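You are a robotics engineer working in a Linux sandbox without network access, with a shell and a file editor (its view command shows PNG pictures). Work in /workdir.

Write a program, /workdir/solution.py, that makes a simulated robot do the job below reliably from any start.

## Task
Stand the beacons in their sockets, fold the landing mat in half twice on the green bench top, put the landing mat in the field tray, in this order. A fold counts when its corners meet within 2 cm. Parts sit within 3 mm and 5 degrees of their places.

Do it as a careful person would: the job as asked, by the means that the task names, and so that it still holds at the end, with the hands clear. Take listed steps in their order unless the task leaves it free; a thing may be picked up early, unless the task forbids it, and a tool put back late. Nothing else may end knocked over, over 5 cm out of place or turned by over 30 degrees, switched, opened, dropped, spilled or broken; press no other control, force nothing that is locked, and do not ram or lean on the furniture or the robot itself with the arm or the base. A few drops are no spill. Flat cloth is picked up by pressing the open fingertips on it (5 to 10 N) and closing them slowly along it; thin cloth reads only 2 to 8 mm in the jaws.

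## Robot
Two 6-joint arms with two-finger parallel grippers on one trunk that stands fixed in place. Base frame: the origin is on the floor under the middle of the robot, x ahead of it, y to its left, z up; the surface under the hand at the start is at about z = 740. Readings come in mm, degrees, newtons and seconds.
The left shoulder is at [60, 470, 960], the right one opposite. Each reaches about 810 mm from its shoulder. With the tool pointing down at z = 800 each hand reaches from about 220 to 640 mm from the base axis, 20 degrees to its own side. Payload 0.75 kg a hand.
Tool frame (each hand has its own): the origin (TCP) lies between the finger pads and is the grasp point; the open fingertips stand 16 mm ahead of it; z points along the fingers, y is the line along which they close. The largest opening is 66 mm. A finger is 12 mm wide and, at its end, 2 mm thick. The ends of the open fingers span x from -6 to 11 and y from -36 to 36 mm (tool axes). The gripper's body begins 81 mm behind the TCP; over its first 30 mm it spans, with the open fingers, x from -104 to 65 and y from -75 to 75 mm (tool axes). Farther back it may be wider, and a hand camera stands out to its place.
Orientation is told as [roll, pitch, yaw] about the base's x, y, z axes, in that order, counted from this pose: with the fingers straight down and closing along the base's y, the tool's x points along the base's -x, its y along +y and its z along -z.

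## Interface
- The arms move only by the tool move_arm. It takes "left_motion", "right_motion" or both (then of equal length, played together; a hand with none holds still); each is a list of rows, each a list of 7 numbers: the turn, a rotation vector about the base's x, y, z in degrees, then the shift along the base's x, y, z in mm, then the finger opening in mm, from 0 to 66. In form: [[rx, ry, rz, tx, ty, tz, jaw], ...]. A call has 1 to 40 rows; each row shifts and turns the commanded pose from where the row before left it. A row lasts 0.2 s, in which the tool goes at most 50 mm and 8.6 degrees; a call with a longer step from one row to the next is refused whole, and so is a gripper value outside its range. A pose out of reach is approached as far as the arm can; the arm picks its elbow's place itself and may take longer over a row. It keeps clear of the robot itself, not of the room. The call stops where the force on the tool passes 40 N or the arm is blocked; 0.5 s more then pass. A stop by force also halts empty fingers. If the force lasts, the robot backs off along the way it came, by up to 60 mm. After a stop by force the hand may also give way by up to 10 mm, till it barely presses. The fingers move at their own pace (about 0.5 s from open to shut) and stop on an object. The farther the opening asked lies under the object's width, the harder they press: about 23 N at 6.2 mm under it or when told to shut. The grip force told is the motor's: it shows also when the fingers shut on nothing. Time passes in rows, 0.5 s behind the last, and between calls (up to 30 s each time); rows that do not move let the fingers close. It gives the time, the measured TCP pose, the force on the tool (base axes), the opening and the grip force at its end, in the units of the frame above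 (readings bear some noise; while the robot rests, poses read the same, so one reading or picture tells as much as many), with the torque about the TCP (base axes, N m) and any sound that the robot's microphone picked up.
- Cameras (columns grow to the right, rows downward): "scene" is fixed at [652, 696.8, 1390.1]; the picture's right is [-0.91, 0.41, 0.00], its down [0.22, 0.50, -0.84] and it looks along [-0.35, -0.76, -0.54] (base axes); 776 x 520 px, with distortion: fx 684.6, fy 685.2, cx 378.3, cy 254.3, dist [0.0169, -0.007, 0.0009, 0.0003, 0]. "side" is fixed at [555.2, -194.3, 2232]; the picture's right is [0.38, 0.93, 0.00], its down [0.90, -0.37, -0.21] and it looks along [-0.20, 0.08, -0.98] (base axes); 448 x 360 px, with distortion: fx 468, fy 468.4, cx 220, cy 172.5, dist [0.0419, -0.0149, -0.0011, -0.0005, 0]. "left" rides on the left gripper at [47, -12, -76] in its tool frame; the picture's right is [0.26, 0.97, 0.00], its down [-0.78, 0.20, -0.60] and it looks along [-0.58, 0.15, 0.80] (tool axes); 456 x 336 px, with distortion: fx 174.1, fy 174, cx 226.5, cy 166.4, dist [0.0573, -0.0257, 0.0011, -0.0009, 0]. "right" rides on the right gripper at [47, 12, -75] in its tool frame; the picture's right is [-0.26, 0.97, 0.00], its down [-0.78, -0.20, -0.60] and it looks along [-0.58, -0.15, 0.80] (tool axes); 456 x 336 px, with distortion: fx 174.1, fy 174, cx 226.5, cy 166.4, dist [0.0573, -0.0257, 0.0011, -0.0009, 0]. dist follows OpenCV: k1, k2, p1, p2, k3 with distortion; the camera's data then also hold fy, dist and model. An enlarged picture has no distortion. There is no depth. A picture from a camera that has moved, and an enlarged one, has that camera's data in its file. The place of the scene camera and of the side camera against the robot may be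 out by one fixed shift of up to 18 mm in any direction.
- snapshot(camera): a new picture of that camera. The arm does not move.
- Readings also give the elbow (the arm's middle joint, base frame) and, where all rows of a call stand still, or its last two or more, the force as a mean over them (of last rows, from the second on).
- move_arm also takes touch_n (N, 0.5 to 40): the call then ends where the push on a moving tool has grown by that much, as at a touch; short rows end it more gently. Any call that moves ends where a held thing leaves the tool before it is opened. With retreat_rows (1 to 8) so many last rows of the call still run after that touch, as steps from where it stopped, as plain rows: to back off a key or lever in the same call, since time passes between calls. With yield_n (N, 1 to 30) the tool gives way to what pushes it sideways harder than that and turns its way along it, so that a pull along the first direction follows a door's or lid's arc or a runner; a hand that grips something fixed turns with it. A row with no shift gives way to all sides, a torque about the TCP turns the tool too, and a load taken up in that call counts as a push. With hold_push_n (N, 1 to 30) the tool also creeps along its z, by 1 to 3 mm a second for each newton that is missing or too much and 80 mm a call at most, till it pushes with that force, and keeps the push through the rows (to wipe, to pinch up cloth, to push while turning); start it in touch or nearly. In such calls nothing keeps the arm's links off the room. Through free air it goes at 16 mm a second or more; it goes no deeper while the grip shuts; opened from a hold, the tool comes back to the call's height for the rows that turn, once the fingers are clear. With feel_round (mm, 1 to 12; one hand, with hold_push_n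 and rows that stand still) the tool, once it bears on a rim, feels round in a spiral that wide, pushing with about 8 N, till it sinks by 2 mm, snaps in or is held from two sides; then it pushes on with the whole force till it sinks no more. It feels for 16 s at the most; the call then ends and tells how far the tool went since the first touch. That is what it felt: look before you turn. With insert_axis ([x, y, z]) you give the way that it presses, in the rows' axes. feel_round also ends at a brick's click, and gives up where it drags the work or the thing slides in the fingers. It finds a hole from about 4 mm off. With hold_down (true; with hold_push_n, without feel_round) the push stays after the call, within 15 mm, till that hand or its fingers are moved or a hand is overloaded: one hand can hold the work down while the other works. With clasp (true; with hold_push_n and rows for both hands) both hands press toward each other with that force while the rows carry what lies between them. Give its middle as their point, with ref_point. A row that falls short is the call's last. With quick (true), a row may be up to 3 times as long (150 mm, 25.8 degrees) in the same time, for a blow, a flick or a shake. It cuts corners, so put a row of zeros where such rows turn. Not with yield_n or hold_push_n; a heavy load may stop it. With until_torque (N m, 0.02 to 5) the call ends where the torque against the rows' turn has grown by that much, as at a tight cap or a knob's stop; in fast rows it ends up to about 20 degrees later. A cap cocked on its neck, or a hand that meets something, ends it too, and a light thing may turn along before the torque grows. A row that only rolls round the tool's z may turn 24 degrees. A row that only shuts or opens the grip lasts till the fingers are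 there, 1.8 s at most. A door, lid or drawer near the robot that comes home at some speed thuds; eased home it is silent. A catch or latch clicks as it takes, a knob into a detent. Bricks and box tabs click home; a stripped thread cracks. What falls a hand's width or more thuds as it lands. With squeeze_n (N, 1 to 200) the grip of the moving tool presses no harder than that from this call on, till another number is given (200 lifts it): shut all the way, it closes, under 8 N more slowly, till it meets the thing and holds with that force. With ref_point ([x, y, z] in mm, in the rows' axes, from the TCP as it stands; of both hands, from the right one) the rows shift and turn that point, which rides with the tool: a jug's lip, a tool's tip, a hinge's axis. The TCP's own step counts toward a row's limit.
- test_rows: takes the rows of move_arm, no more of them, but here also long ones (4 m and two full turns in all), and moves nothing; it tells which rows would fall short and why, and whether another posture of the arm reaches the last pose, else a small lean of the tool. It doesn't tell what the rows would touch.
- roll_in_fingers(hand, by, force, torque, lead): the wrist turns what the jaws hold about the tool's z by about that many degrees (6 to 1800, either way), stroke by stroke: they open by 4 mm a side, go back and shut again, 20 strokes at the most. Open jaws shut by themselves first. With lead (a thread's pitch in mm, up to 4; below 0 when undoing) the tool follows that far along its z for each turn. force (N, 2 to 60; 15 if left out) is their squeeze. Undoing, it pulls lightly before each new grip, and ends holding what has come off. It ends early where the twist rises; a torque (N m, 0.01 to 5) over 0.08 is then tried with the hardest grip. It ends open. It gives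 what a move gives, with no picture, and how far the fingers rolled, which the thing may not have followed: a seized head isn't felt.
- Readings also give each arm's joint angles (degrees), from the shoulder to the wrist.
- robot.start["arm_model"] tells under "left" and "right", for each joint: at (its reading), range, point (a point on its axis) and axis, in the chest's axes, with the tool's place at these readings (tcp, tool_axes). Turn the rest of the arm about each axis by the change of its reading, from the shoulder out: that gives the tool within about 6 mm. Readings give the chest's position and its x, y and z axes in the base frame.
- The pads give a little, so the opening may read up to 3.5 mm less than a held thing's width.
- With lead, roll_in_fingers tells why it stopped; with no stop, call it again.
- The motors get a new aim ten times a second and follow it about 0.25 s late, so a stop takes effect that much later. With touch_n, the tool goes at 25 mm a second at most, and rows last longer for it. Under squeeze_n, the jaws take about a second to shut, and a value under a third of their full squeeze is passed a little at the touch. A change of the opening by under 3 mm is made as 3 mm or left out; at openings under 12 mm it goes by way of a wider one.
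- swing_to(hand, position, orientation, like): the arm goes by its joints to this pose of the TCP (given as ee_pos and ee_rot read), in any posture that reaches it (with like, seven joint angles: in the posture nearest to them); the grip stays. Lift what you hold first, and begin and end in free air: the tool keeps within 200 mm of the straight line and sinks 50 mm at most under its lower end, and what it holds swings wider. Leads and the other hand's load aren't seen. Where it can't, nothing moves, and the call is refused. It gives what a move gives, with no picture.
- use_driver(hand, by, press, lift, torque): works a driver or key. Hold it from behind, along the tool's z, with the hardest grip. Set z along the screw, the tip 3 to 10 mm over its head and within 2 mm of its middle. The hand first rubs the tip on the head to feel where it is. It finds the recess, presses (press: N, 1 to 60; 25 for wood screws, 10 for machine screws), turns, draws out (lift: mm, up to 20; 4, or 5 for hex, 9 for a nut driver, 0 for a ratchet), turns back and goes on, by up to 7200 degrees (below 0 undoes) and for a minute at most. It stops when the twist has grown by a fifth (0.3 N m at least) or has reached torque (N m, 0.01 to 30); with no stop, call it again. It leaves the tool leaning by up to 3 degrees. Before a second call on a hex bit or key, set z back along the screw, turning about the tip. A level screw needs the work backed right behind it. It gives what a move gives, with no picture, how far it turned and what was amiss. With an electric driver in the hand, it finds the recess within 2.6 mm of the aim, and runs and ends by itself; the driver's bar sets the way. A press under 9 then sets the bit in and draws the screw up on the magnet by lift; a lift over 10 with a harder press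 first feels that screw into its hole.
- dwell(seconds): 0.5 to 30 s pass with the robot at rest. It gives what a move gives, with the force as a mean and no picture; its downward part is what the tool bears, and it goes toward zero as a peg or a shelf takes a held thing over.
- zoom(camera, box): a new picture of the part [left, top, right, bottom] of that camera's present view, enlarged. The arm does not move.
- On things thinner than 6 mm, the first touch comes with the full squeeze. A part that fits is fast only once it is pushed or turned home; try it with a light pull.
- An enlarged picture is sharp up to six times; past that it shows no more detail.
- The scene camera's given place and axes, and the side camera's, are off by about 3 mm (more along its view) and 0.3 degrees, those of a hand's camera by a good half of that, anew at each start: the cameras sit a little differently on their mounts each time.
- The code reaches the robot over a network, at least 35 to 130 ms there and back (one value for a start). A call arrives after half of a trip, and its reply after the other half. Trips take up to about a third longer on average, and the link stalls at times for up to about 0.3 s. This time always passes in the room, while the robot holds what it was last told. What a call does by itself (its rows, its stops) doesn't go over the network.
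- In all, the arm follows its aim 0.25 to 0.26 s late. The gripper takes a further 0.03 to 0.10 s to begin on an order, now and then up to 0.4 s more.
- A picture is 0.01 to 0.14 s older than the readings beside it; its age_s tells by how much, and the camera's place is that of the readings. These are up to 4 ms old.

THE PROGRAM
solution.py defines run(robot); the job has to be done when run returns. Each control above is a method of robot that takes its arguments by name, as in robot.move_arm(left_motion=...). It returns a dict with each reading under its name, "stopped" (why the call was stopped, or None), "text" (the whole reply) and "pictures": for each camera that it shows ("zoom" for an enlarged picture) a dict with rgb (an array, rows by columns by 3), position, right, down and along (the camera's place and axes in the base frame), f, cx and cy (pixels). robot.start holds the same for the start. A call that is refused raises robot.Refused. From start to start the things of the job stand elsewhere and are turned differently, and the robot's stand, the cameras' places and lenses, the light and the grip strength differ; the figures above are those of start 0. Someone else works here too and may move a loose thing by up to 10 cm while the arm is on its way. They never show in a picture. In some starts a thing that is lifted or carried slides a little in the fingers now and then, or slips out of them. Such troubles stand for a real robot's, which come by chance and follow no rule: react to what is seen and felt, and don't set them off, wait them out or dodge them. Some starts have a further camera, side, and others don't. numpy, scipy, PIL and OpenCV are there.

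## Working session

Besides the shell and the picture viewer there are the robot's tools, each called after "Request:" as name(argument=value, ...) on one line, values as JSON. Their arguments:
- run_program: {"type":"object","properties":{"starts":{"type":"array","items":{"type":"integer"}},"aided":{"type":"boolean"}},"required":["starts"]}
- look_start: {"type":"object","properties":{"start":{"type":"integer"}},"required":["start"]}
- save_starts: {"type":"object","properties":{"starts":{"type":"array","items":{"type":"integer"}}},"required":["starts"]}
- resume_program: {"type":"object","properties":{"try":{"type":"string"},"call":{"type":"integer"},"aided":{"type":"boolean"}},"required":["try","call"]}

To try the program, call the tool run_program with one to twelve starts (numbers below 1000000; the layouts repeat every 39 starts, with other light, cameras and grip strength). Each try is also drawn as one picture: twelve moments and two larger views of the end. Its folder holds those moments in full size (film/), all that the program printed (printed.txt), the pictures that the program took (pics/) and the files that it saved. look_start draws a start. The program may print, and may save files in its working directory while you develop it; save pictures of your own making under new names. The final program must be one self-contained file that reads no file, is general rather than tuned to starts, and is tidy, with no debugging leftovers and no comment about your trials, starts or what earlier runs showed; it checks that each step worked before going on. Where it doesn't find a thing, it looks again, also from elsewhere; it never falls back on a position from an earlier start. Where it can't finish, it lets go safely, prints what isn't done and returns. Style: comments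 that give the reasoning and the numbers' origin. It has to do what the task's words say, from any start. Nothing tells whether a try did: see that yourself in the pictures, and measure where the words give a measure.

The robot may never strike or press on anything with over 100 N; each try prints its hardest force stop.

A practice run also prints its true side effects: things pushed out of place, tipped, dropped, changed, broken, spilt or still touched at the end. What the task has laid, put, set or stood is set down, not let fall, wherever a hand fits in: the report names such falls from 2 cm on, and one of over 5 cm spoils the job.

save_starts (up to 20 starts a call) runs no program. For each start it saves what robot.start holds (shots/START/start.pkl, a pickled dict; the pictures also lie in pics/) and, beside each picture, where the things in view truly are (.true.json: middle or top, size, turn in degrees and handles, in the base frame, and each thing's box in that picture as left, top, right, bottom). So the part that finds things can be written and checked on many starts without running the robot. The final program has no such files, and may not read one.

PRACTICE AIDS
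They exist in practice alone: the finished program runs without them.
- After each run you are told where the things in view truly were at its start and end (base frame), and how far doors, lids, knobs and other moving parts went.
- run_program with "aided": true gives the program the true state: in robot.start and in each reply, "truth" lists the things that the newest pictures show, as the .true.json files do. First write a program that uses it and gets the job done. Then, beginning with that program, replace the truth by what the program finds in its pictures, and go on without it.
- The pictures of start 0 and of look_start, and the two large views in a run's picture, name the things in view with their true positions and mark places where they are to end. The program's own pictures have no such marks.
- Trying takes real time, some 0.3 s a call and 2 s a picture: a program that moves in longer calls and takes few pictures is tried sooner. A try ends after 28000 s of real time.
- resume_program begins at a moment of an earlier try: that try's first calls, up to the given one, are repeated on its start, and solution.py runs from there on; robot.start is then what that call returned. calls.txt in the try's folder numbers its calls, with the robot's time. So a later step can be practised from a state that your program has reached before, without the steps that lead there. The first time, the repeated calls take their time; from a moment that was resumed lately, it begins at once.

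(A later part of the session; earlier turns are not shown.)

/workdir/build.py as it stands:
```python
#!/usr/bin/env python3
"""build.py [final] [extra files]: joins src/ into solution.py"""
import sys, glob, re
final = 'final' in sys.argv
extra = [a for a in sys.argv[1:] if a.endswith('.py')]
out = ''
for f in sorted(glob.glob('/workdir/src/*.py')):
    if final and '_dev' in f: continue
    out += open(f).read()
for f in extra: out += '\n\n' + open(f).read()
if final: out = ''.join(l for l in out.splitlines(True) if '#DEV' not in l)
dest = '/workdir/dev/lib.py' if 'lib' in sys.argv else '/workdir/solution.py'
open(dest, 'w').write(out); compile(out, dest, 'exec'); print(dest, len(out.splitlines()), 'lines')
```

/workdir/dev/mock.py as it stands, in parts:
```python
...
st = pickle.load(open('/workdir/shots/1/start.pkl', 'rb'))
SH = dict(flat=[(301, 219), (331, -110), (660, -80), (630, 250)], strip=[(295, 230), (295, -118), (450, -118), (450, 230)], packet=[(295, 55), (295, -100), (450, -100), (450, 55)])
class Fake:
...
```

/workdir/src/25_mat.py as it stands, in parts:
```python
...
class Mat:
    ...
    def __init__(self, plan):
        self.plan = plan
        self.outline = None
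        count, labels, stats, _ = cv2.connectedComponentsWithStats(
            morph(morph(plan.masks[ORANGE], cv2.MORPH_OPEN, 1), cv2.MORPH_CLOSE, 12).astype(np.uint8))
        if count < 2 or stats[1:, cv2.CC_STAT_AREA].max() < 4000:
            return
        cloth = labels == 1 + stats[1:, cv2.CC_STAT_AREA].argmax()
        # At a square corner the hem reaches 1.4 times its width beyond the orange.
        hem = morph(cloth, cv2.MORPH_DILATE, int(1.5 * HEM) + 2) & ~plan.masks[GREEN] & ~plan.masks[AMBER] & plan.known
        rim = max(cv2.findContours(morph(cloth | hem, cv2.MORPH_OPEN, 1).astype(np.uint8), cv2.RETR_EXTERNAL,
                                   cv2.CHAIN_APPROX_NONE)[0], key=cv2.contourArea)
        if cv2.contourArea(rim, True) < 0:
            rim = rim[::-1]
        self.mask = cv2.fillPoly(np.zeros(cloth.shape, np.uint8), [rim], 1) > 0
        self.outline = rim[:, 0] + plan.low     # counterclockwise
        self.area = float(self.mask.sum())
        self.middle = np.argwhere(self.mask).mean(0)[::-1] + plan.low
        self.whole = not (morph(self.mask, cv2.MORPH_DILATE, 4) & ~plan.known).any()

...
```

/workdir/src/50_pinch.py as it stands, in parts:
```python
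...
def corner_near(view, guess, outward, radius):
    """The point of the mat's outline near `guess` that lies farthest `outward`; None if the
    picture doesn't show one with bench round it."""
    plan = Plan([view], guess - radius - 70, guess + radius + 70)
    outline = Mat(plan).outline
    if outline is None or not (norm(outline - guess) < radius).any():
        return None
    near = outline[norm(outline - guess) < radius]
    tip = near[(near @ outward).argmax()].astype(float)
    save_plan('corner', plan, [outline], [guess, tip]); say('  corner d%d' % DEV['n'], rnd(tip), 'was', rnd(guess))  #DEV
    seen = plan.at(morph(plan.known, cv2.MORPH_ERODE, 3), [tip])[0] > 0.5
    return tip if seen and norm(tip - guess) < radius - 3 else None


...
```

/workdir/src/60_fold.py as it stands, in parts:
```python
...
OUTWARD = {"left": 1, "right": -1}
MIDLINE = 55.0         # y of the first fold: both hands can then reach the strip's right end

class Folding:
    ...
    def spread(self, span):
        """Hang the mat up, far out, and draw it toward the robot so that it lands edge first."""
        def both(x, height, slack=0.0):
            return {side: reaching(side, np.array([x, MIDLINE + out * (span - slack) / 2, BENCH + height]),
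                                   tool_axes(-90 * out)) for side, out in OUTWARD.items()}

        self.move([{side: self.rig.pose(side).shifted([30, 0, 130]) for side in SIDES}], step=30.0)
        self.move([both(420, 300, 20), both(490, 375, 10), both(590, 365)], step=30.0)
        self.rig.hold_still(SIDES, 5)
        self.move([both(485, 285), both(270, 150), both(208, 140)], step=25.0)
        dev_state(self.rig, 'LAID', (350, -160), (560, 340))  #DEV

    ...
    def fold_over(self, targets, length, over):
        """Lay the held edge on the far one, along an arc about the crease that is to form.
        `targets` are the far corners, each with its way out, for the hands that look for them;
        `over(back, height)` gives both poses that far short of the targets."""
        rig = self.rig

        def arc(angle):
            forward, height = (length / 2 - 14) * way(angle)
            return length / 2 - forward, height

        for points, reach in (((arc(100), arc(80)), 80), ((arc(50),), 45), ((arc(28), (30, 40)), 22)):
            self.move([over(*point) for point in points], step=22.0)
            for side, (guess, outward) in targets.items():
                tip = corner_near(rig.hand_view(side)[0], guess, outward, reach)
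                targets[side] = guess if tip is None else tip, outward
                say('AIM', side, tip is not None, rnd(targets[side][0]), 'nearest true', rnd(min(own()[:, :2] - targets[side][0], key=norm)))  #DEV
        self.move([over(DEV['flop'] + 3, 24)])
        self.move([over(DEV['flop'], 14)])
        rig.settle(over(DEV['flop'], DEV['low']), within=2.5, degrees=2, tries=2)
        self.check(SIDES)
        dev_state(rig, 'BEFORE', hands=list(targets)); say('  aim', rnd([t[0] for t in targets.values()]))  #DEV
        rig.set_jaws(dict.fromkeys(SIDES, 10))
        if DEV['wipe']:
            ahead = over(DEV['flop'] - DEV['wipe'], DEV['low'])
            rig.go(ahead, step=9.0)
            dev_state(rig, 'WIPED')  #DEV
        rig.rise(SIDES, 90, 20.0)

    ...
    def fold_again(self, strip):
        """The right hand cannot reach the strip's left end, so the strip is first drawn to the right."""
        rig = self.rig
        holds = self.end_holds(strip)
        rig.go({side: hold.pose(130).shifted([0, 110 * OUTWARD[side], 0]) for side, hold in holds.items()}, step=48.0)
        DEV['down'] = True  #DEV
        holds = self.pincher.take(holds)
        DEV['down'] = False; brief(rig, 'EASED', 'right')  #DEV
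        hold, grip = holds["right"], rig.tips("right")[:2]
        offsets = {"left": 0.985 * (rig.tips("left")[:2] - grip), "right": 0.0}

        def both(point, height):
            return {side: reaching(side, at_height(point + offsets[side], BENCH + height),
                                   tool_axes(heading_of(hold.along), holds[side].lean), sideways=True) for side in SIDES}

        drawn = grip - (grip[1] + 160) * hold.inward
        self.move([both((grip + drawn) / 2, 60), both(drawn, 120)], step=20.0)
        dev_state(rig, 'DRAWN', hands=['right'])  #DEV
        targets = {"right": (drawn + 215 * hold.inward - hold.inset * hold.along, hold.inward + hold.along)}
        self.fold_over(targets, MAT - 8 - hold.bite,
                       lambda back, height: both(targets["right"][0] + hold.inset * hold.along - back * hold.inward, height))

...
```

```bash
cd /workdir && sed -i 's/MIDLINE = 55.0 /MIDLINE = 72.0 /; s/(grip\[1\] + 160)/(grip[1] + 168)/; s/((arc(28), (30, 40)), 22))/(((36, 58),), 22))/; s/self.move(\[over(DEV\[.flop.\] + 3, 24)\])/self.move([over(DEV["flop"] + 4, 30)], step=18.0)/' src/60_fold.py && sed -i "s/strip=\[(295, 230), (295, -118), (450, -118), (450, 230)\], packet=\[(295, 55), (295, -100), (450, -100), (450, 55)\]/strip=[(295, 246), (295, -100), (450, -100), (450, 246)], packet=[(295, 45), (295, -110), (450, -110), (450, 45)]/" dev/mock.py && ./build.py dev/e22.py && python3 dev/mock.py 1 2>&1 | tail -5; grep -v "TRUE\|fit d\|hold_push" /tmp/mock/log.txt | awk '/^PINCH/{p=1} p' | grep -v "edge d\|LEVEL" | cut -c1-150 | head -62; sed -n '/^def finger_shadow/,/^def /p' src/20_vision.py
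```

```text
/workdir/solution.py 1645 lines
GAVE UP the mat was not found
PINCH [('left', 1.7, 16, 13, [325, 207, 760]), ('right', 1.7, 16, 13, [352, -95, 760])]
 25 t=23 l [354.7,207.4,906.0] [0.0,0.0,-83.8] F[0,1,0] o1.7 g16 | r [381.9,-94.8,906.0] [-0.0,-0.0,96.5] F[0,0,0] o1.7 g16   
 26 t=26 l [583.1,240.5,1119.1] [26.0,-10.9,-92.6] F[0,1,0] o1.7 g16 | r [580.9,-99.9,1116.5] [-38.2,-23.7,98.3] F[0,0,0] o1.7 g16   
 27 t=28 l [583.1,240.5,1119.1] [26.0,-10.9,-92.6] F[0,1,0] o1.7 g16 | r [580.9,-99.9,1116.5] [-38.2,-23.7,98.3] F[0,0,0] o1.7 g16   
 28 t=32 l [208.0,237.5,896.0] [0.0,0.0,-90.0] F[0,1,0] o1.7 g16 | r [208.0,-93.5,896.0] [0.0,-0.0,90.0] F[0,0,0] o1.7 g16   
LAID [[296, 245, 0], [295, -101, 0], [450, -101, 0], [451, 245, 0]] tips [[208, 238, 140], [208, -93, 140]] far 345 open 0.5
 31 t=34 l [289.5,230.0,894.9] [-0.0,0.0,-90.0] F[0,1,0] o1.7 g16 | r [289.5,-86.0,894.9] [0.0,-0.0,90.0] F[0,0,0] o1.7 g16   
  corner d11 [449, 244] was [420, 244]
AIM left True [449, 244] nearest true [2, 1]
  corner d12 [448, -99] was [420, -100]
AIM right True [448, -99] nearest true [2, -2]
 34 t=35 l [384.6,230.2,864.0] [-0.0,0.0,-90.2] F[0,1,0] o1.7 g16 | r [383.7,-84.8,864.0] [0.0,-0.0,89.8] F[0,0,0] o1.7 g16   
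  corner d13 [450, 244] was [449, 244]
AIM left True [450, 244] nearest true [1, 1]
  corner d14 [448, -100] was [448, -99]
AIM right True [448, -100] nearest true [2, -1]
 37 t=36 l [413.9,230.2,814.0] [-0.0,0.0,-90.3] F[0,1,0] o1.7 g16 | r [412.1,-85.8,814.0] [0.0,-0.0,89.7] F[0,0,0] o1.7 g16   
AIM left False [450, 244] nearest true [1, 1]
AIM right False [448, -100] nearest true [2, -1]
 40 t=37 l [427.9,230.1,786.0] [-0.0,-0.0,-90.3] F[0,1,0] o1.7 g16 | r [426.1,-85.9,786.0] [0.0,0.0,89.7] F[0,0,0] o1.7 g16   
 41 t=38 l [431.9,230.1,770.0] [0.0,-0.0,-90.3] F[0,1,0] o1.7 g16 | r [430.1,-85.9,770.0] [-0.0,0.0,89.7] F[0,0,0] o1.7 g16   
 42 t=39 l [431.9,230.1,760.0] [0.0,0.0,-90.3] F[0,1,0] o1.7 g16 | r [430.1,-85.9,760.0] [-0.0,-0.0,89.7] F[0,0,0] o1.7 g16   
BEFORE [[296, 245, 0], [295, -101, 0], [450, -101, 0], [451, 245, 0]] tips [[432, 230, 4], [430, -86, 4]] far 345 open 0.5
  aim [[450, 244], [448, -100]]
 45 t=39 l [431.9,230.1,760.0] [0.0,0.0,-90.3] F[0,1,0] o10.0 g16 | r [430.1,-85.9,760.0] [-0.0,-0.0,89.7] F[0,0,0] o10.0 g16   
 46 t=41 l [479.9,229.8,760.0] [-0.0,0.0,-90.3] F[0,1,0] o10.0 g16 | r [478.1,-86.2,760.0] [0.0,0.0,89.7] F[0,0,0] o10.0 g16   
WIPED [[296, 245, 0], [295, -101, 0], [450, -101, 0], [451, 245, 0]] tips [[480, 230, 4], [478, -86, 4]] far 345 open 0.5
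 48 t=43 l [479.9,229.8,846.0] [0.0,0.0,-90.3] F[0,1,0] o10.0 g16 | r [478.1,-86.2,846.0] [0.0,0.0,89.7] F[0,0,0] o10.0 g16   
 49 t=47 l [235.0,625.0,1050.0] [-0.0,-0.1,-0.0] F[0,1,0] o10.0 g16 | r [235.0,-625.0,1050.0] [0.2,-0.0,0.0] F[0,0,0] o10.0 g16   
mat [[450, -98], [450, 243], [296, 244], [296, -98]] area 0.41 True
F1 [[296, 245, 0], [295, -101, 0], [450, -101, 0], [451, 245, 0]] tips [[235, 625, 294], [235, -625, 294]] far 345 open 0.5
FOLD1 err [-155, 0, 0] [-155, 0, 0] open 0.5
F2 holds [[311, -98], [435, -98]] [32, 0] gap 30 spare [23, 56] stand 21
 54 t=50 l [302.5,41.2,883.5] [4.1,-31.9,-2.2] F[0,1,0] o10.0 g16 | r [435.0,-179.0,886.0] [3.5,-0.0,0.0] F[0,0,0] o10.0 g16   
 55 t=51 l [302.5,-69.3,833.5] [6.5,-31.8,-3.4] F[0,1,0] o66.0 g16 | r [435.0,-69.5,835.9] [5.5,-0.0,0.0] F[0,0,0] o66.0 g16 squeeze_n  
  corner d19 [448, -100] was [450, -98]
 58 t=52 l [302.5,-71.3,798.5] [6.5,-31.8,-3.4] F[0,1,0] o66.0 g16 | r [433.0,-71.5,800.9] [5.5,0.0,0.0] F[0,0,0] o66.0 g16   
 61 t=53 l [302.5,-71.2,781.5] [5.9,-31.9,-3.1] F[0,1,0] o66.0 g16 | r [433.0,-71.4,783.9] [5.0,-0.0,-0.0] F[0,0,0] o66.0 g16   
 62 t=53 l [302.5,-71.1,773.5] [5.3,-31.9,-2.8] F[0,1,0] o66.0 g16 | r [433.0,-71.3,776.0] [4.5,-0.0,-0.0] F[0,0,0] o66.0 g16   
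 63 t=54 l [302.5,-70.9,768.5] [4.7,-31.9,-2.5] F[0,1,0] o66.0 g16 | r [433.0,-71.1,771.0] [4.0,-0.0,-0.0] F[0,0,0] o66.0 g16   
 64 t=55 l [302.5,-70.8,765.5] [4.1,-31.9,-2.2] F[0,1,0] o66.0 g16 | r [433.0,-71.0,768.0] [3.5,-0.0,-0.0] F[0,0,0] o66.0 g16   
  DOWN [[-137, 316, 0], [-138, -30, 0], [17, -30, 0], [18, 316, 0]] tips [433, -71, 0] spread 379
  SHUT 1.7 [[-137, 316, 0], [-138, -30, 0], [17, -30, 0], [18, 316, 0]] tips [433, -71, 0] spread 379
 75 t=67 l [302.5,-70.8,773.6] [-0.8,-32.0,0.4] F[0,1,0] o1.7 g16 | r [433.0,-71.0,776.0] [0.0,-0.0,-0.0] F[0,0,0] o1.7 g16   
PINCH [('left', 1.7, 16, 0, [311, -71, 760]), ('right', 1.7, 16, -15, [433, -71, 760])]
  EASED [[-137, 316, 0], [-138, -30, 0], [17, -30, 0], [18, 316, 0]] tips [433, -71, 20] spread 379
 77 t=69 l [304.4,-162.5,872.4] [-27.7,-28.9,14.3] F[0,1,0] o1.7 g16 | r [433.0,-168.0,876.0] [-0.0,-0.0,0.0] F[0,0,0] o1.7 g16   
DRAWN [[435, 9, 0], [405, -1, 0], [415, -11, 0], [420, 4, 0]] tips [[313, -168, 120], [433, -168, 120]] far 15 open 0.5
 79 t=71 l [304.4,-74.9,882.1] [-0.0,-32.0,-0.0] F[0,1,0] o1.7 g16 | r [433.0,-74.8,884.5] [0.0,0.0,0.0] F[0,0,0] o1.7 g16   
  corner d24 [450, 42] was [448, 47]
AIM right True [450, 42] nearest true [-15, -33]
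 81 t=72 l [306.4,-18.6,853.5] [0.0,-32.0,-0.0] F[0,1,0] o1.7 g16 | r [435.0,-19.7,855.9] [4.0,0.0,0.0] F[0,0,0] o1.7 g16   
  corner d25 [450, 43] was [450, 42]
AIM right True [450, 43] nearest true [-15, -34]
 83 t=73 l [306.4,7.0,811.6] [-0.0,-32.0,0.0] F[0,1,0] o1.7 g16 | r [435.0,3.7,813.7] [12.0,0.0,0.0] F[0,0,0] o1.7 g16   
  corner d26 [450, 42] was [450, 43]
AIM right True [450, 42] nearest true [-15, -33]
 85 t=74 l [306.4,16.0,783.6] [-0.0,-32.0,0.0] F[0,1,0] o1.7 g16 | r [435.0,12.7,785.7] [12.0,0.0,-0.0] F[0,0,0] o1.7 g16   
 86 t=75 l [306.4,20.0,767.6] [0.0,-32.0,-0.0] F[0,1,0] o1.7 g16 | r [435.0,15.6,769.4] [16.0,0.0,0.0] F[0,0,0] o1.7 g16   
 87 t=76 l [306.4,20.0,759.6] [0.0,-32.0,-0.0] F[0,1,0] o1.7 g16 | r [435.0,15.6,761.4] [16.0,0.0,-0.0] F[0,0,0] o1.7 g16   
BEFORE [[435, 9, 0], [405, -1, 0], [415, -11, 0], [420, 4, 0]] tips [[315, 20, 6], [435, 20, 6]] far 15 open 0.5
  aim [[450, 42]]
def finger_shadow(view, pose, opening):
    """Pixels of a hand's picture that its own fingers cover: hulls of the tapering fingers, with
    a margin for the camera's mount."""
    mask = np.zeros(view.rgb.shape[:2], np.uint8)
    hull = np.array([(x, y, z) for xs, ys, z in (((-7, 8), (-1, 3), 17), ((-14, 19), (-1, 27), -45),
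                                                 ((-14, 19), (-1, 27), -80)) for x in xs for y in ys], float)
    for sign in (-1, 1):
        points = (hull + [0, opening / 2, 0]) * [1, sign, 1]
        q = (points @ pose.R.T + pose.p - view.eye) @ view.axes.T
        uv = q[:, :2] / np.maximum(q[:, 2:], 4) * view.f + view.centre
        cv2.fillConvexPoly(mask, cv2.convexHull(np.clip(uv, -5e3, 5e3).astype(np.int32)), 1)
    return cv2.dilate(mask, np.ones((9, 9), np.uint8)) > 0


def arm_shadow(view, balls):
```

```bash
cd /workdir && sed -i 's/both(590, 365)/both(575, 365)/; s/both(485, 285)/both(472, 285)/' src/60_fold.py && sed -i 's/Plan(\[view\], guess - radius - 70, guess + radius + 70)/Plan([view], guess - 150, guess + 150)/' src/50_pinch.py && sed -i 's/CC_STAT_AREA\].max() < 4000/CC_STAT_AREA].max() < 2000/' src/25_mat.py && ./build.py dev/e22.py && python3 dev/mock.py 1 2>&1 | tail -5; grep "AIM\|corner d" /tmp/mock/log.txt; python3 dev/m.py view/a.png 4 300 /tmp/mock/d01[1-6]_corner.png
```

```text
/workdir/solution.py 1645 lines
GAVE UP the mat was not found
  corner d4 [302, 218] was [302, 217]
  corner d6 [333, -110] was [333, -109]
  corner d11 [449, 244] was [420, 244]
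AIM left True [449, 244] nearest true [2, 1]
  corner d12 [448, -99] was [420, -100]
AIM right True [448, -99] nearest true [2, -2]
  corner d13 [450, 244] was [449, 244]
AIM left True [450, 244] nearest true [1, 1]
  corner d14 [448, -100] was [448, -99]
AIM right True [448, -100] nearest true [2, -1]
  corner d15 [449, 245] was [450, 244]
AIM left True [449, 245] nearest true [2, 0]
  corner d16 [448, -100] was [448, -100]
AIM right True [448, -100] nearest true [2, -1]
  corner d21 [448, -100] was [450, -98]
  corner d26 [450, 42] was [448, 47]
AIM right True [450, 42] nearest true [-15, -33]
  corner d27 [450, 43] was [450, 42]
AIM right True [450, 43] nearest true [-15, -34]
  corner d28 [450, 42] was [450, 43]
AIM right True [450, 42] nearest true [-15, -33]
```

Request:
run_program(starts=[1,17,3,6,7,20,11,14,16,19,24,33], aided=true)

```text
start 1: the program ran to its end; ended at 619 s after 682 calls; force stops 1, the hardest at 54 N; side effects: none; picture: runs/030_start1/film.png
truly, at the start (base frame, mm): landing beacon middle [468.0, -121.0, 769.0], turned 71.0 degrees; landing beacon middle [392.0, -150.0, 769.0], turned -169.0 degrees; landing beacon middle [476.0, -273.0, 769.0], turned -33.0 degrees; landing mat middle [494.0, 86.0, 746.0], its own corners [[301.0, 219.0, 740.0], [343.0, -115.0, 753.0], [621.0, 99.0, 741.0], [659.0, 259.0, 740.0]], 81% lying open; green bench top top [548.0, -120.0, 740.0], turned -90.0 degrees; field tray top [426.0, -445.0, 744.0], turned -90.0 degrees; field tray middle [399.0, -445.0, 754.0], turned -90.0 degrees
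truly, at the end (base frame, mm): landing beacon middle [468.0, -121.0, 769.0], turned 71.0 degrees; landing beacon middle [284.0, -361.0, 762.0], turned -117.0 degrees; landing beacon middle [229.0, -522.0, 773.0], turned -34.0 degrees; landing mat middle [494.0, 86.0, 746.0], its own corners [[301.0, 219.0, 740.0], [343.0, -115.0, 753.0], [621.0, 99.0, 741.0], [659.0, 259.0, 740.0]], 81% lying open; green bench top top [548.0, -120.0, 740.0], turned -90.0 degrees; field tray top [379.0, -445.0, 744.0], turned -88.0 degrees; field tray middle [352.0, -446.0, 754.0], turned -88.0 degrees
Trying again: the beacon is not in the fingers
Trying again: the beacon is not in the fingers
GAVE UP the beacons would not go into their sockets

start 17: the program ran to its end; ended at 282 s after 261 calls; force stops 0; side effects: none; picture: runs/030_start17/film.png
truly, at the start (base frame, mm): landing beacon middle [424.0, -99.0, 769.0], turned 54.0 degrees; landing beacon middle [465.0, -223.0, 769.0], turned 15.0 degrees; landing beacon middle [271.0, -117.0, 769.0], turned -71.0 degrees; landing mat middle [494.0, 101.0, 746.0], its own corners [[324.0, 262.0, 740.0], [314.0, -74.0, 753.0], [621.0, 95.0, 741.0], [683.0, 245.0, 740.0]], 81% lying open; green bench top top [548.0, -120.0, 740.0], turned -90.0 degrees; field tray top [426.0, -445.0, 744.0], turned -90.0 degrees; field tray middle [399.0, -445.0, 754.0], turned -90.0 degrees
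truly, at the end (base frame, mm): landing beacon middle [273.0, -374.0, 773.0], turned 53.0 degrees; landing beacon middle [273.0, -518.0, 773.0], turned 15.0 degrees; landing beacon middle [273.0, -446.0, 773.0], turned -71.0 degrees; landing mat middle [433.0, -477.0, 749.0], its own corners [[458.0, -419.0, 746.0], [503.0, -412.0, 753.0], [493.0, -441.0, 756.0], [479.0, -432.0, 744.0]], 15% lying open; green bench top top [548.0, -120.0, 740.0], turned -90.0 degrees; field tray top [426.0, -445.0, 744.0], turned -90.0 degrees; field tray middle [399.0, -445.0, 754.0], turned -90.0 degrees

start 3: the program ran to its end; ended at 238 s after 231 calls; force stops 0; side effects: none; picture: runs/030_start3/film.png
truly, at the start (base frame, mm): landing beacon middle [329.0, -92.0, 770.0], turned -7.0 degrees; landing beacon middle [402.0, -257.0, 769.0], turned 87.0 degrees; landing beacon middle [287.0, -202.0, 769.0], turned 90.0 degrees; landing mat middle [461.0, 110.0, 746.0], its own corners [[249.0, 216.0, 740.0], [343.0, -113.0, 740.0], [581.0, 135.0, 741.0], [598.0, 306.0, 740.0]], 84% lying open; green bench top top [548.0, -120.0, 740.0], turned -90.0 degrees; field tray top [426.0, -445.0, 744.0], turned -90.0 degrees; field tray middle [399.0, -445.0, 754.0], turned -90.0 degrees
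truly, at the end (base frame, mm): landing beacon middle [273.0, -364.0, 773.0], turned 1.0 degrees; landing beacon middle [269.0, -507.0, 773.0], turned 87.0 degrees; landing beacon middle [271.0, -435.0, 773.0], turned 90.0 degrees; landing mat middle [425.0, -470.0, 752.0], its own corners [[450.0, -410.0, 744.0], [489.0, -404.0, 744.0], [489.0, -425.0, 756.0], [451.0, -422.0, 744.0]], 18% lying open; green bench top top [548.0, -120.0, 740.0], turned -90.0 degrees; field tray top [424.0, -439.0, 744.0], turned -91.0 degrees; field tray middle [397.0, -439.0, 754.0], turned -91.0 degrees

start 6: the program ran to its end; ended at 308 s after 285 calls; force stops 0; side effects: none; picture: runs/030_start6/film.png
truly, at the start (base frame, mm): landing beacon middle [551.0, -129.0, 769.0], turned 43.0 degrees; landing beacon middle [634.0, -231.0, 769.0], turned -40.0 degrees; landing beacon middle [537.0, -257.0, 769.0], turned 158.0 degrees; landing mat middle [409.0, 155.0, 746.0], its own corners [[208.0, 274.0, 740.0], [273.0, -57.0, 751.0], [534.0, 176.0, 741.0], [562.0, 339.0, 740.0]], 82% lying open; green bench top top [548.0, -120.0, 740.0], turned -90.0 degrees; field tray top [426.0, -445.0, 744.0], turned -90.0 degrees; field tray middle [399.0, -445.0, 754.0], turned -90.0 degrees
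truly, at the end (base frame, mm): landing beacon middle [274.0, -377.0, 773.0], turned 45.0 degrees; landing beacon middle [275.0, -450.0, 773.0], turned -53.0 degrees; landing beacon middle [275.0, -521.0, 773.0], turned 158.0 degrees; landing mat middle [433.0, -484.0, 750.0], its own corners [[457.0, -412.0, 745.0], [491.0, -418.0, 748.0], [512.0, -431.0, 755.0], [470.0, -407.0, 744.0]], 17% lying open; green bench top top [548.0, -120.0, 740.0], turned -90.0 degrees; field tray top [428.0, -447.0, 744.0], turned -89.0 degrees; field tray middle [401.0, -448.0, 754.0], turned -89.0 degrees

start 7: the program ran to its end; ended at 247 s after 234 calls; force stops 0; side effects: none; picture: runs/030_start7/film.png
truly, at the start (base frame, mm): landing beacon middle [272.0, -239.0, 769.0], turned 27.0 degrees; landing beacon middle [366.0, -99.0, 769.0], turned -70.0 degrees; landing beacon middle [423.0, -178.0, 769.0], turned 81.0 degrees; landing mat middle [480.0, 147.0, 746.0], its own corners [[300.0, 297.0, 740.0], [312.0, -40.0, 753.0], [608.0, 149.0, 741.0], [660.0, 304.0, 740.0]], 81% lying open; green bench top top [548.0, -120.0, 740.0], turned -90.0 degrees; field tray top [426.0, -445.0, 744.0], turned -90.0 degrees; field tray middle [399.0, -445.0, 754.0], turned -90.0 degrees
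truly, at the end (base frame, mm): landing beacon middle [274.0, -517.0, 773.0], turned 26.0 degrees; landing beacon middle [274.0, -372.0, 773.0], turned -71.0 degrees; landing beacon middle [274.0, -445.0, 773.0], turned 80.0 degrees; landing mat middle [432.0, -469.0, 749.0], its own corners [[501.0, -409.0, 745.0], [488.0, -407.0, 745.0], [502.0, -411.0, 755.0], [496.0, -400.0, 744.0]], 18% lying open; green bench top top [548.0, -120.0, 740.0], turned -90.0 degrees; field tray top [427.0, -445.0, 744.0], turned -90.0 degrees; field tray middle [400.0, -445.0, 754.0], turned -90.0 degrees

start 20: the program ran to its end; ended at 236 s after 243 calls; force stops 1, the hardest at 40 N; side effects: none; picture: runs/030_start20/film.png
truly, at the start (base frame, mm): landing beacon middle [581.0, -246.0, 769.0], turned 111.0 degrees; landing beacon middle [480.0, -294.0, 769.0], turned 92.0 degrees; landing beacon middle [421.0, -218.0, 769.0], turned 106.0 degrees; landing mat middle [477.0, 102.0, 746.0], its own corners [[311.0, 267.0, 740.0], [294.0, -69.0, 752.0], [604.0, 93.0, 741.0], [670.0, 243.0, 740.0]], 82% lying open; green bench top top [548.0, -170.0, 740.0], turned -90.0 degrees; field tray top [426.0, -495.0, 744.0], turned -90.0 degrees; field tray middle [399.0, -495.0, 754.0], turned -90.0 degrees
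truly, at the end (base frame, mm): landing beacon middle [277.0, -418.0, 773.0], turned 112.0 degrees; landing beacon middle [276.0, -562.0, 773.0], turned 92.0 degrees; landing beacon middle [276.0, -490.0, 773.0], turned 111.0 degrees; landing mat middle [428.0, -503.0, 749.0], its own corners [[481.0, -449.0, 744.0], [479.0, -436.0, 757.0], [498.0, -440.0, 753.0], [498.0, -456.0, 744.0]], 20% lying open; green bench top top [548.0, -170.0, 740.0], turned -90.0 degrees; field tray top [429.0, -492.0, 744.0], turned -91.0 degrees; field tray middle [402.0, -492.0, 754.0], turned -91.0 degrees

start 11: the program ran to its end; ended at 233 s after 238 calls; force stops 0; side effects: none; picture: runs/030_start11/film.png
truly, at the start (base frame, mm): landing beacon middle [335.0, -239.0, 769.0], turned 69.0 degrees; landing beacon middle [434.0, -226.0, 769.0], turned 67.0 degrees; landing beacon middle [502.0, -154.0, 769.0], turned 67.0 degrees; landing mat middle [448.0, 129.0, 746.0], its own corners [[281.0, 293.0, 740.0], [266.0, -44.0, 751.0], [574.0, 120.0, 741.0], [640.0, 271.0, 740.0]], 82% lying open; green bench top top [548.0, -120.0, 740.0], turned -90.0 degrees; field tray top [426.0, -445.0, 744.0], turned -90.0 degrees; field tray middle [399.0, -445.0, 754.0], turned -90.0 degrees
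truly, at the end (base frame, mm): landing beacon middle [273.0, -517.0, 773.0], turned 70.0 degrees; landing beacon middle [274.0, -445.0, 773.0], turned 67.0 degrees; landing beacon middle [273.0, -373.0, 773.0], turned 68.0 degrees; landing mat middle [415.0, -448.0, 754.0], its own corners [[435.0, -367.0, 744.0], [443.0, -362.0, 749.0], [459.0, -394.0, 758.0], [426.0, -388.0, 744.0]], 16% lying open; green bench top top [548.0, -120.0, 740.0], turned -90.0 degrees; field tray top [426.0, -445.0, 744.0], turned -90.0 degrees; field tray middle [399.0, -445.0, 754.0], turned -90.0 degrees

start 14: the program ran to its end; ended at 223 s after 229 calls; force stops 0; side effects: none; picture: runs/030_start14/film.png
truly, at the start (base frame, mm): landing beacon middle [407.0, -307.0, 769.0], turned -122.0 degrees; landing beacon middle [339.0, -234.0, 769.0], turned -28.0 degrees; landing beacon middle [316.0, -157.0, 769.0], turned 126.0 degrees; landing mat middle [469.0, 65.0, 746.0], its own corners [[307.0, 235.0, 740.0], [281.0, -102.0, 751.0], [596.0, 51.0, 741.0], [665.0, 204.0, 740.0]], 82% lying open; green bench top top [548.0, -170.0, 740.0], turned -90.0 degrees; field tray top [426.0, -495.0, 744.0], turned -90.0 degrees; field tray middle [399.0, -495.0, 754.0], turned -90.0 degrees
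truly, at the end (base frame, mm): landing beacon middle [274.0, -567.0, 773.0], turned -122.0 degrees; landing beacon middle [274.0, -494.0, 773.0], turned -13.0 degrees; landing beacon middle [273.0, -423.0, 773.0], turned 126.0 degrees; landing mat middle [410.0, -503.0, 754.0], its own corners [[428.0, -418.0, 744.0], [444.0, -440.0, 758.0], [432.0, -480.0, 749.0], [432.0, -434.0, 744.0]], 17% lying open; green bench top top [548.0, -170.0, 740.0], turned -90.0 degrees; field tray top [426.0, -495.0, 744.0], turned -90.0 degrees; field tray middle [399.0, -495.0, 754.0], turned -90.0 degrees

start 16: the program ran to its end; ended at 236 s after 248 calls; force stops 0; side effects: none; picture: runs/030_start16/film.png
truly, at the start (base frame, mm): landing beacon middle [328.0, -244.0, 769.0], turned -168.0 degrees; landing beacon middle [367.0, -95.0, 769.0], turned 20.0 degrees; landing beacon middle [492.0, -114.0, 769.0], turned 45.0 degrees; landing mat middle [456.0, 183.0, 746.0], its own corners [[251.0, 296.0, 740.0], [327.0, -33.0, 752.0], [581.0, 209.0, 741.0], [603.0, 371.0, 740.0]], 82% lying open; green bench top top [548.0, -120.0, 740.0], turned -90.0 degrees; field tray top [426.0, -445.0, 744.0], turned -90.0 degrees; field tray middle [399.0, -445.0, 754.0], turned -90.0 degrees
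truly, at the end (base frame, mm): landing beacon middle [273.0, -516.0, 773.0], turned -166.0 degrees; landing beacon middle [273.0, -444.0, 773.0], turned 17.0 degrees; landing beacon middle [273.0, -372.0, 773.0], turned 45.0 degrees; landing mat middle [327.0, 14.0, 749.0], its own corners [[391.0, 57.0, 744.0], [376.0, 101.0, 745.0], [332.0, -23.0, 765.0], [383.0, 68.0, 740.0]], 21% lying open; green bench top top [548.0, -120.0, 740.0], turned -90.0 degrees; field tray top [426.0, -444.0, 744.0], turned -90.0 degrees; field tray middle [399.0, -444.0, 754.0], turned -90.0 degrees
Trying again: the beacon is no longer where it stood
GAVE UP fold 2

start 19: the program ran to its end; ended at 245 s after 238 calls; force stops 0; side effects: none; picture: runs/030_start19/film.png
truly, at the start (base frame, mm): landing beacon middle [316.0, -177.0, 769.0], turned -125.0 degrees; landing beacon middle [485.0, -252.0, 769.0], turned 173.0 degrees; landing beacon middle [488.0, -166.0, 769.0], turned -165.0 degrees; landing mat middle [478.0, 93.0, 746.0], its own corners [[282.0, 221.0, 740.0], [333.0, -113.0, 753.0], [604.0, 109.0, 741.0], [638.0, 269.0, 740.0]], 81% lying open; green bench top top [548.0, -120.0, 740.0], turned -90.0 degrees; field tray top [426.0, -445.0, 744.0], turned -90.0 degrees; field tray middle [399.0, -445.0, 754.0], turned -90.0 degrees
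truly, at the end (base frame, mm): landing beacon middle [275.0, -518.0, 773.0], turned -130.0 degrees; landing beacon middle [275.0, -446.0, 773.0], turned 158.0 degrees; landing beacon middle [274.0, -375.0, 773.0], turned -165.0 degrees; landing mat middle [426.0, -460.0, 753.0], its own corners [[437.0, -398.0, 746.0], [453.0, -353.0, 745.0], [502.0, -415.0, 748.0], [460.0, -423.0, 744.0]], 21% lying open; green bench top top [548.0, -120.0, 740.0], turned -90.0 degrees; field tray top [427.0, -446.0, 744.0], turned -90.0 degrees; field tray middle [400.0, -446.0, 754.0], turned -90.0 degrees

start 24: the program ran to its end; ended at 265 s after 258 calls; force stops 2, the hardest at 58 N; side effects: none; picture: runs/030_start24/film.png
truly, at the start (base frame, mm): landing beacon middle [364.0, -251.0, 769.0], turned 166.0 degrees; landing beacon middle [421.0, -139.0, 769.0], turned 14.0 degrees; landing beacon middle [504.0, -220.0, 769.0], turned 31.0 degrees; landing mat middle [472.0, 88.0, 746.0], its own corners [[341.0, 282.0, 740.0], [258.0, -44.0, 752.0], [594.0, 55.0, 741.0], [688.0, 189.0, 740.0]], 81% lying open; green bench top top [548.0, -120.0, 740.0], turned -90.0 degrees; field tray top [426.0, -445.0, 744.0], turned -90.0 degrees; field tray middle [399.0, -445.0, 754.0], turned -90.0 degrees
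truly, at the end (base frame, mm): landing beacon middle [276.0, -521.0, 773.0], turned 164.0 degrees; landing beacon middle [275.0, -376.0, 773.0], turned 15.0 degrees; landing beacon middle [276.0, -448.0, 773.0], turned 34.0 degrees; landing mat middle [432.0, -472.0, 752.0], its own corners [[464.0, -394.0, 745.0], [487.0, -436.0, 779.0], [496.0, -432.0, 746.0], [470.0, -392.0, 744.0]], 16% lying open; green bench top top [548.0, -120.0, 740.0], turned -90.0 degrees; field tray top [428.0, -447.0, 744.0], turned -90.0 degrees; field tray middle [401.0, -448.0, 754.0], turned -90.0 degrees

start 33: the program ran to its end; ended at 291 s after 272 calls; force stops 0; side effects: none; picture: runs/030_start33/film.png
truly, at the start (base frame, mm): landing beacon middle [564.0, -150.0, 769.0], turned -107.0 degrees; landing beacon middle [364.0, -136.0, 769.0], turned 24.0 degrees; landing beacon middle [494.0, -253.0, 769.0], turned 145.0 degrees; landing mat middle [409.0, 142.0, 746.0], its own corners [[268.0, 329.0, 740.0], [203.0, -2.0, 751.0], [533.0, 114.0, 741.0], [620.0, 254.0, 740.0]], 81% lying open; green bench top top [548.0, -120.0, 740.0], turned -90.0 degrees; field tray top [426.0, -445.0, 744.0], turned -90.0 degrees; field tray middle [399.0, -445.0, 754.0], turned -90.0 degrees
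truly, at the end (base frame, mm): landing beacon middle [273.0, -372.0, 773.0], turned -106.0 degrees; landing beacon middle [274.0, -444.0, 773.0], turned 24.0 degrees; landing beacon middle [273.0, -516.0, 773.0], turned 145.0 degrees; landing mat middle [418.0, -464.0, 750.0], its own corners [[456.0, -397.0, 749.0], [412.0, -352.0, 750.0], [454.0, -398.0, 748.0], [453.0, -401.0, 744.0]], 19% lying open; green bench top top [548.0, -120.0, 740.0], turned -90.0 degrees; field tray top [426.0, -445.0, 744.0], turned -90.0 degrees; field tray middle [399.0, -445.0, 754.0], turned -90.0 degrees
Trying again: the beacon is no longer where it stood
```

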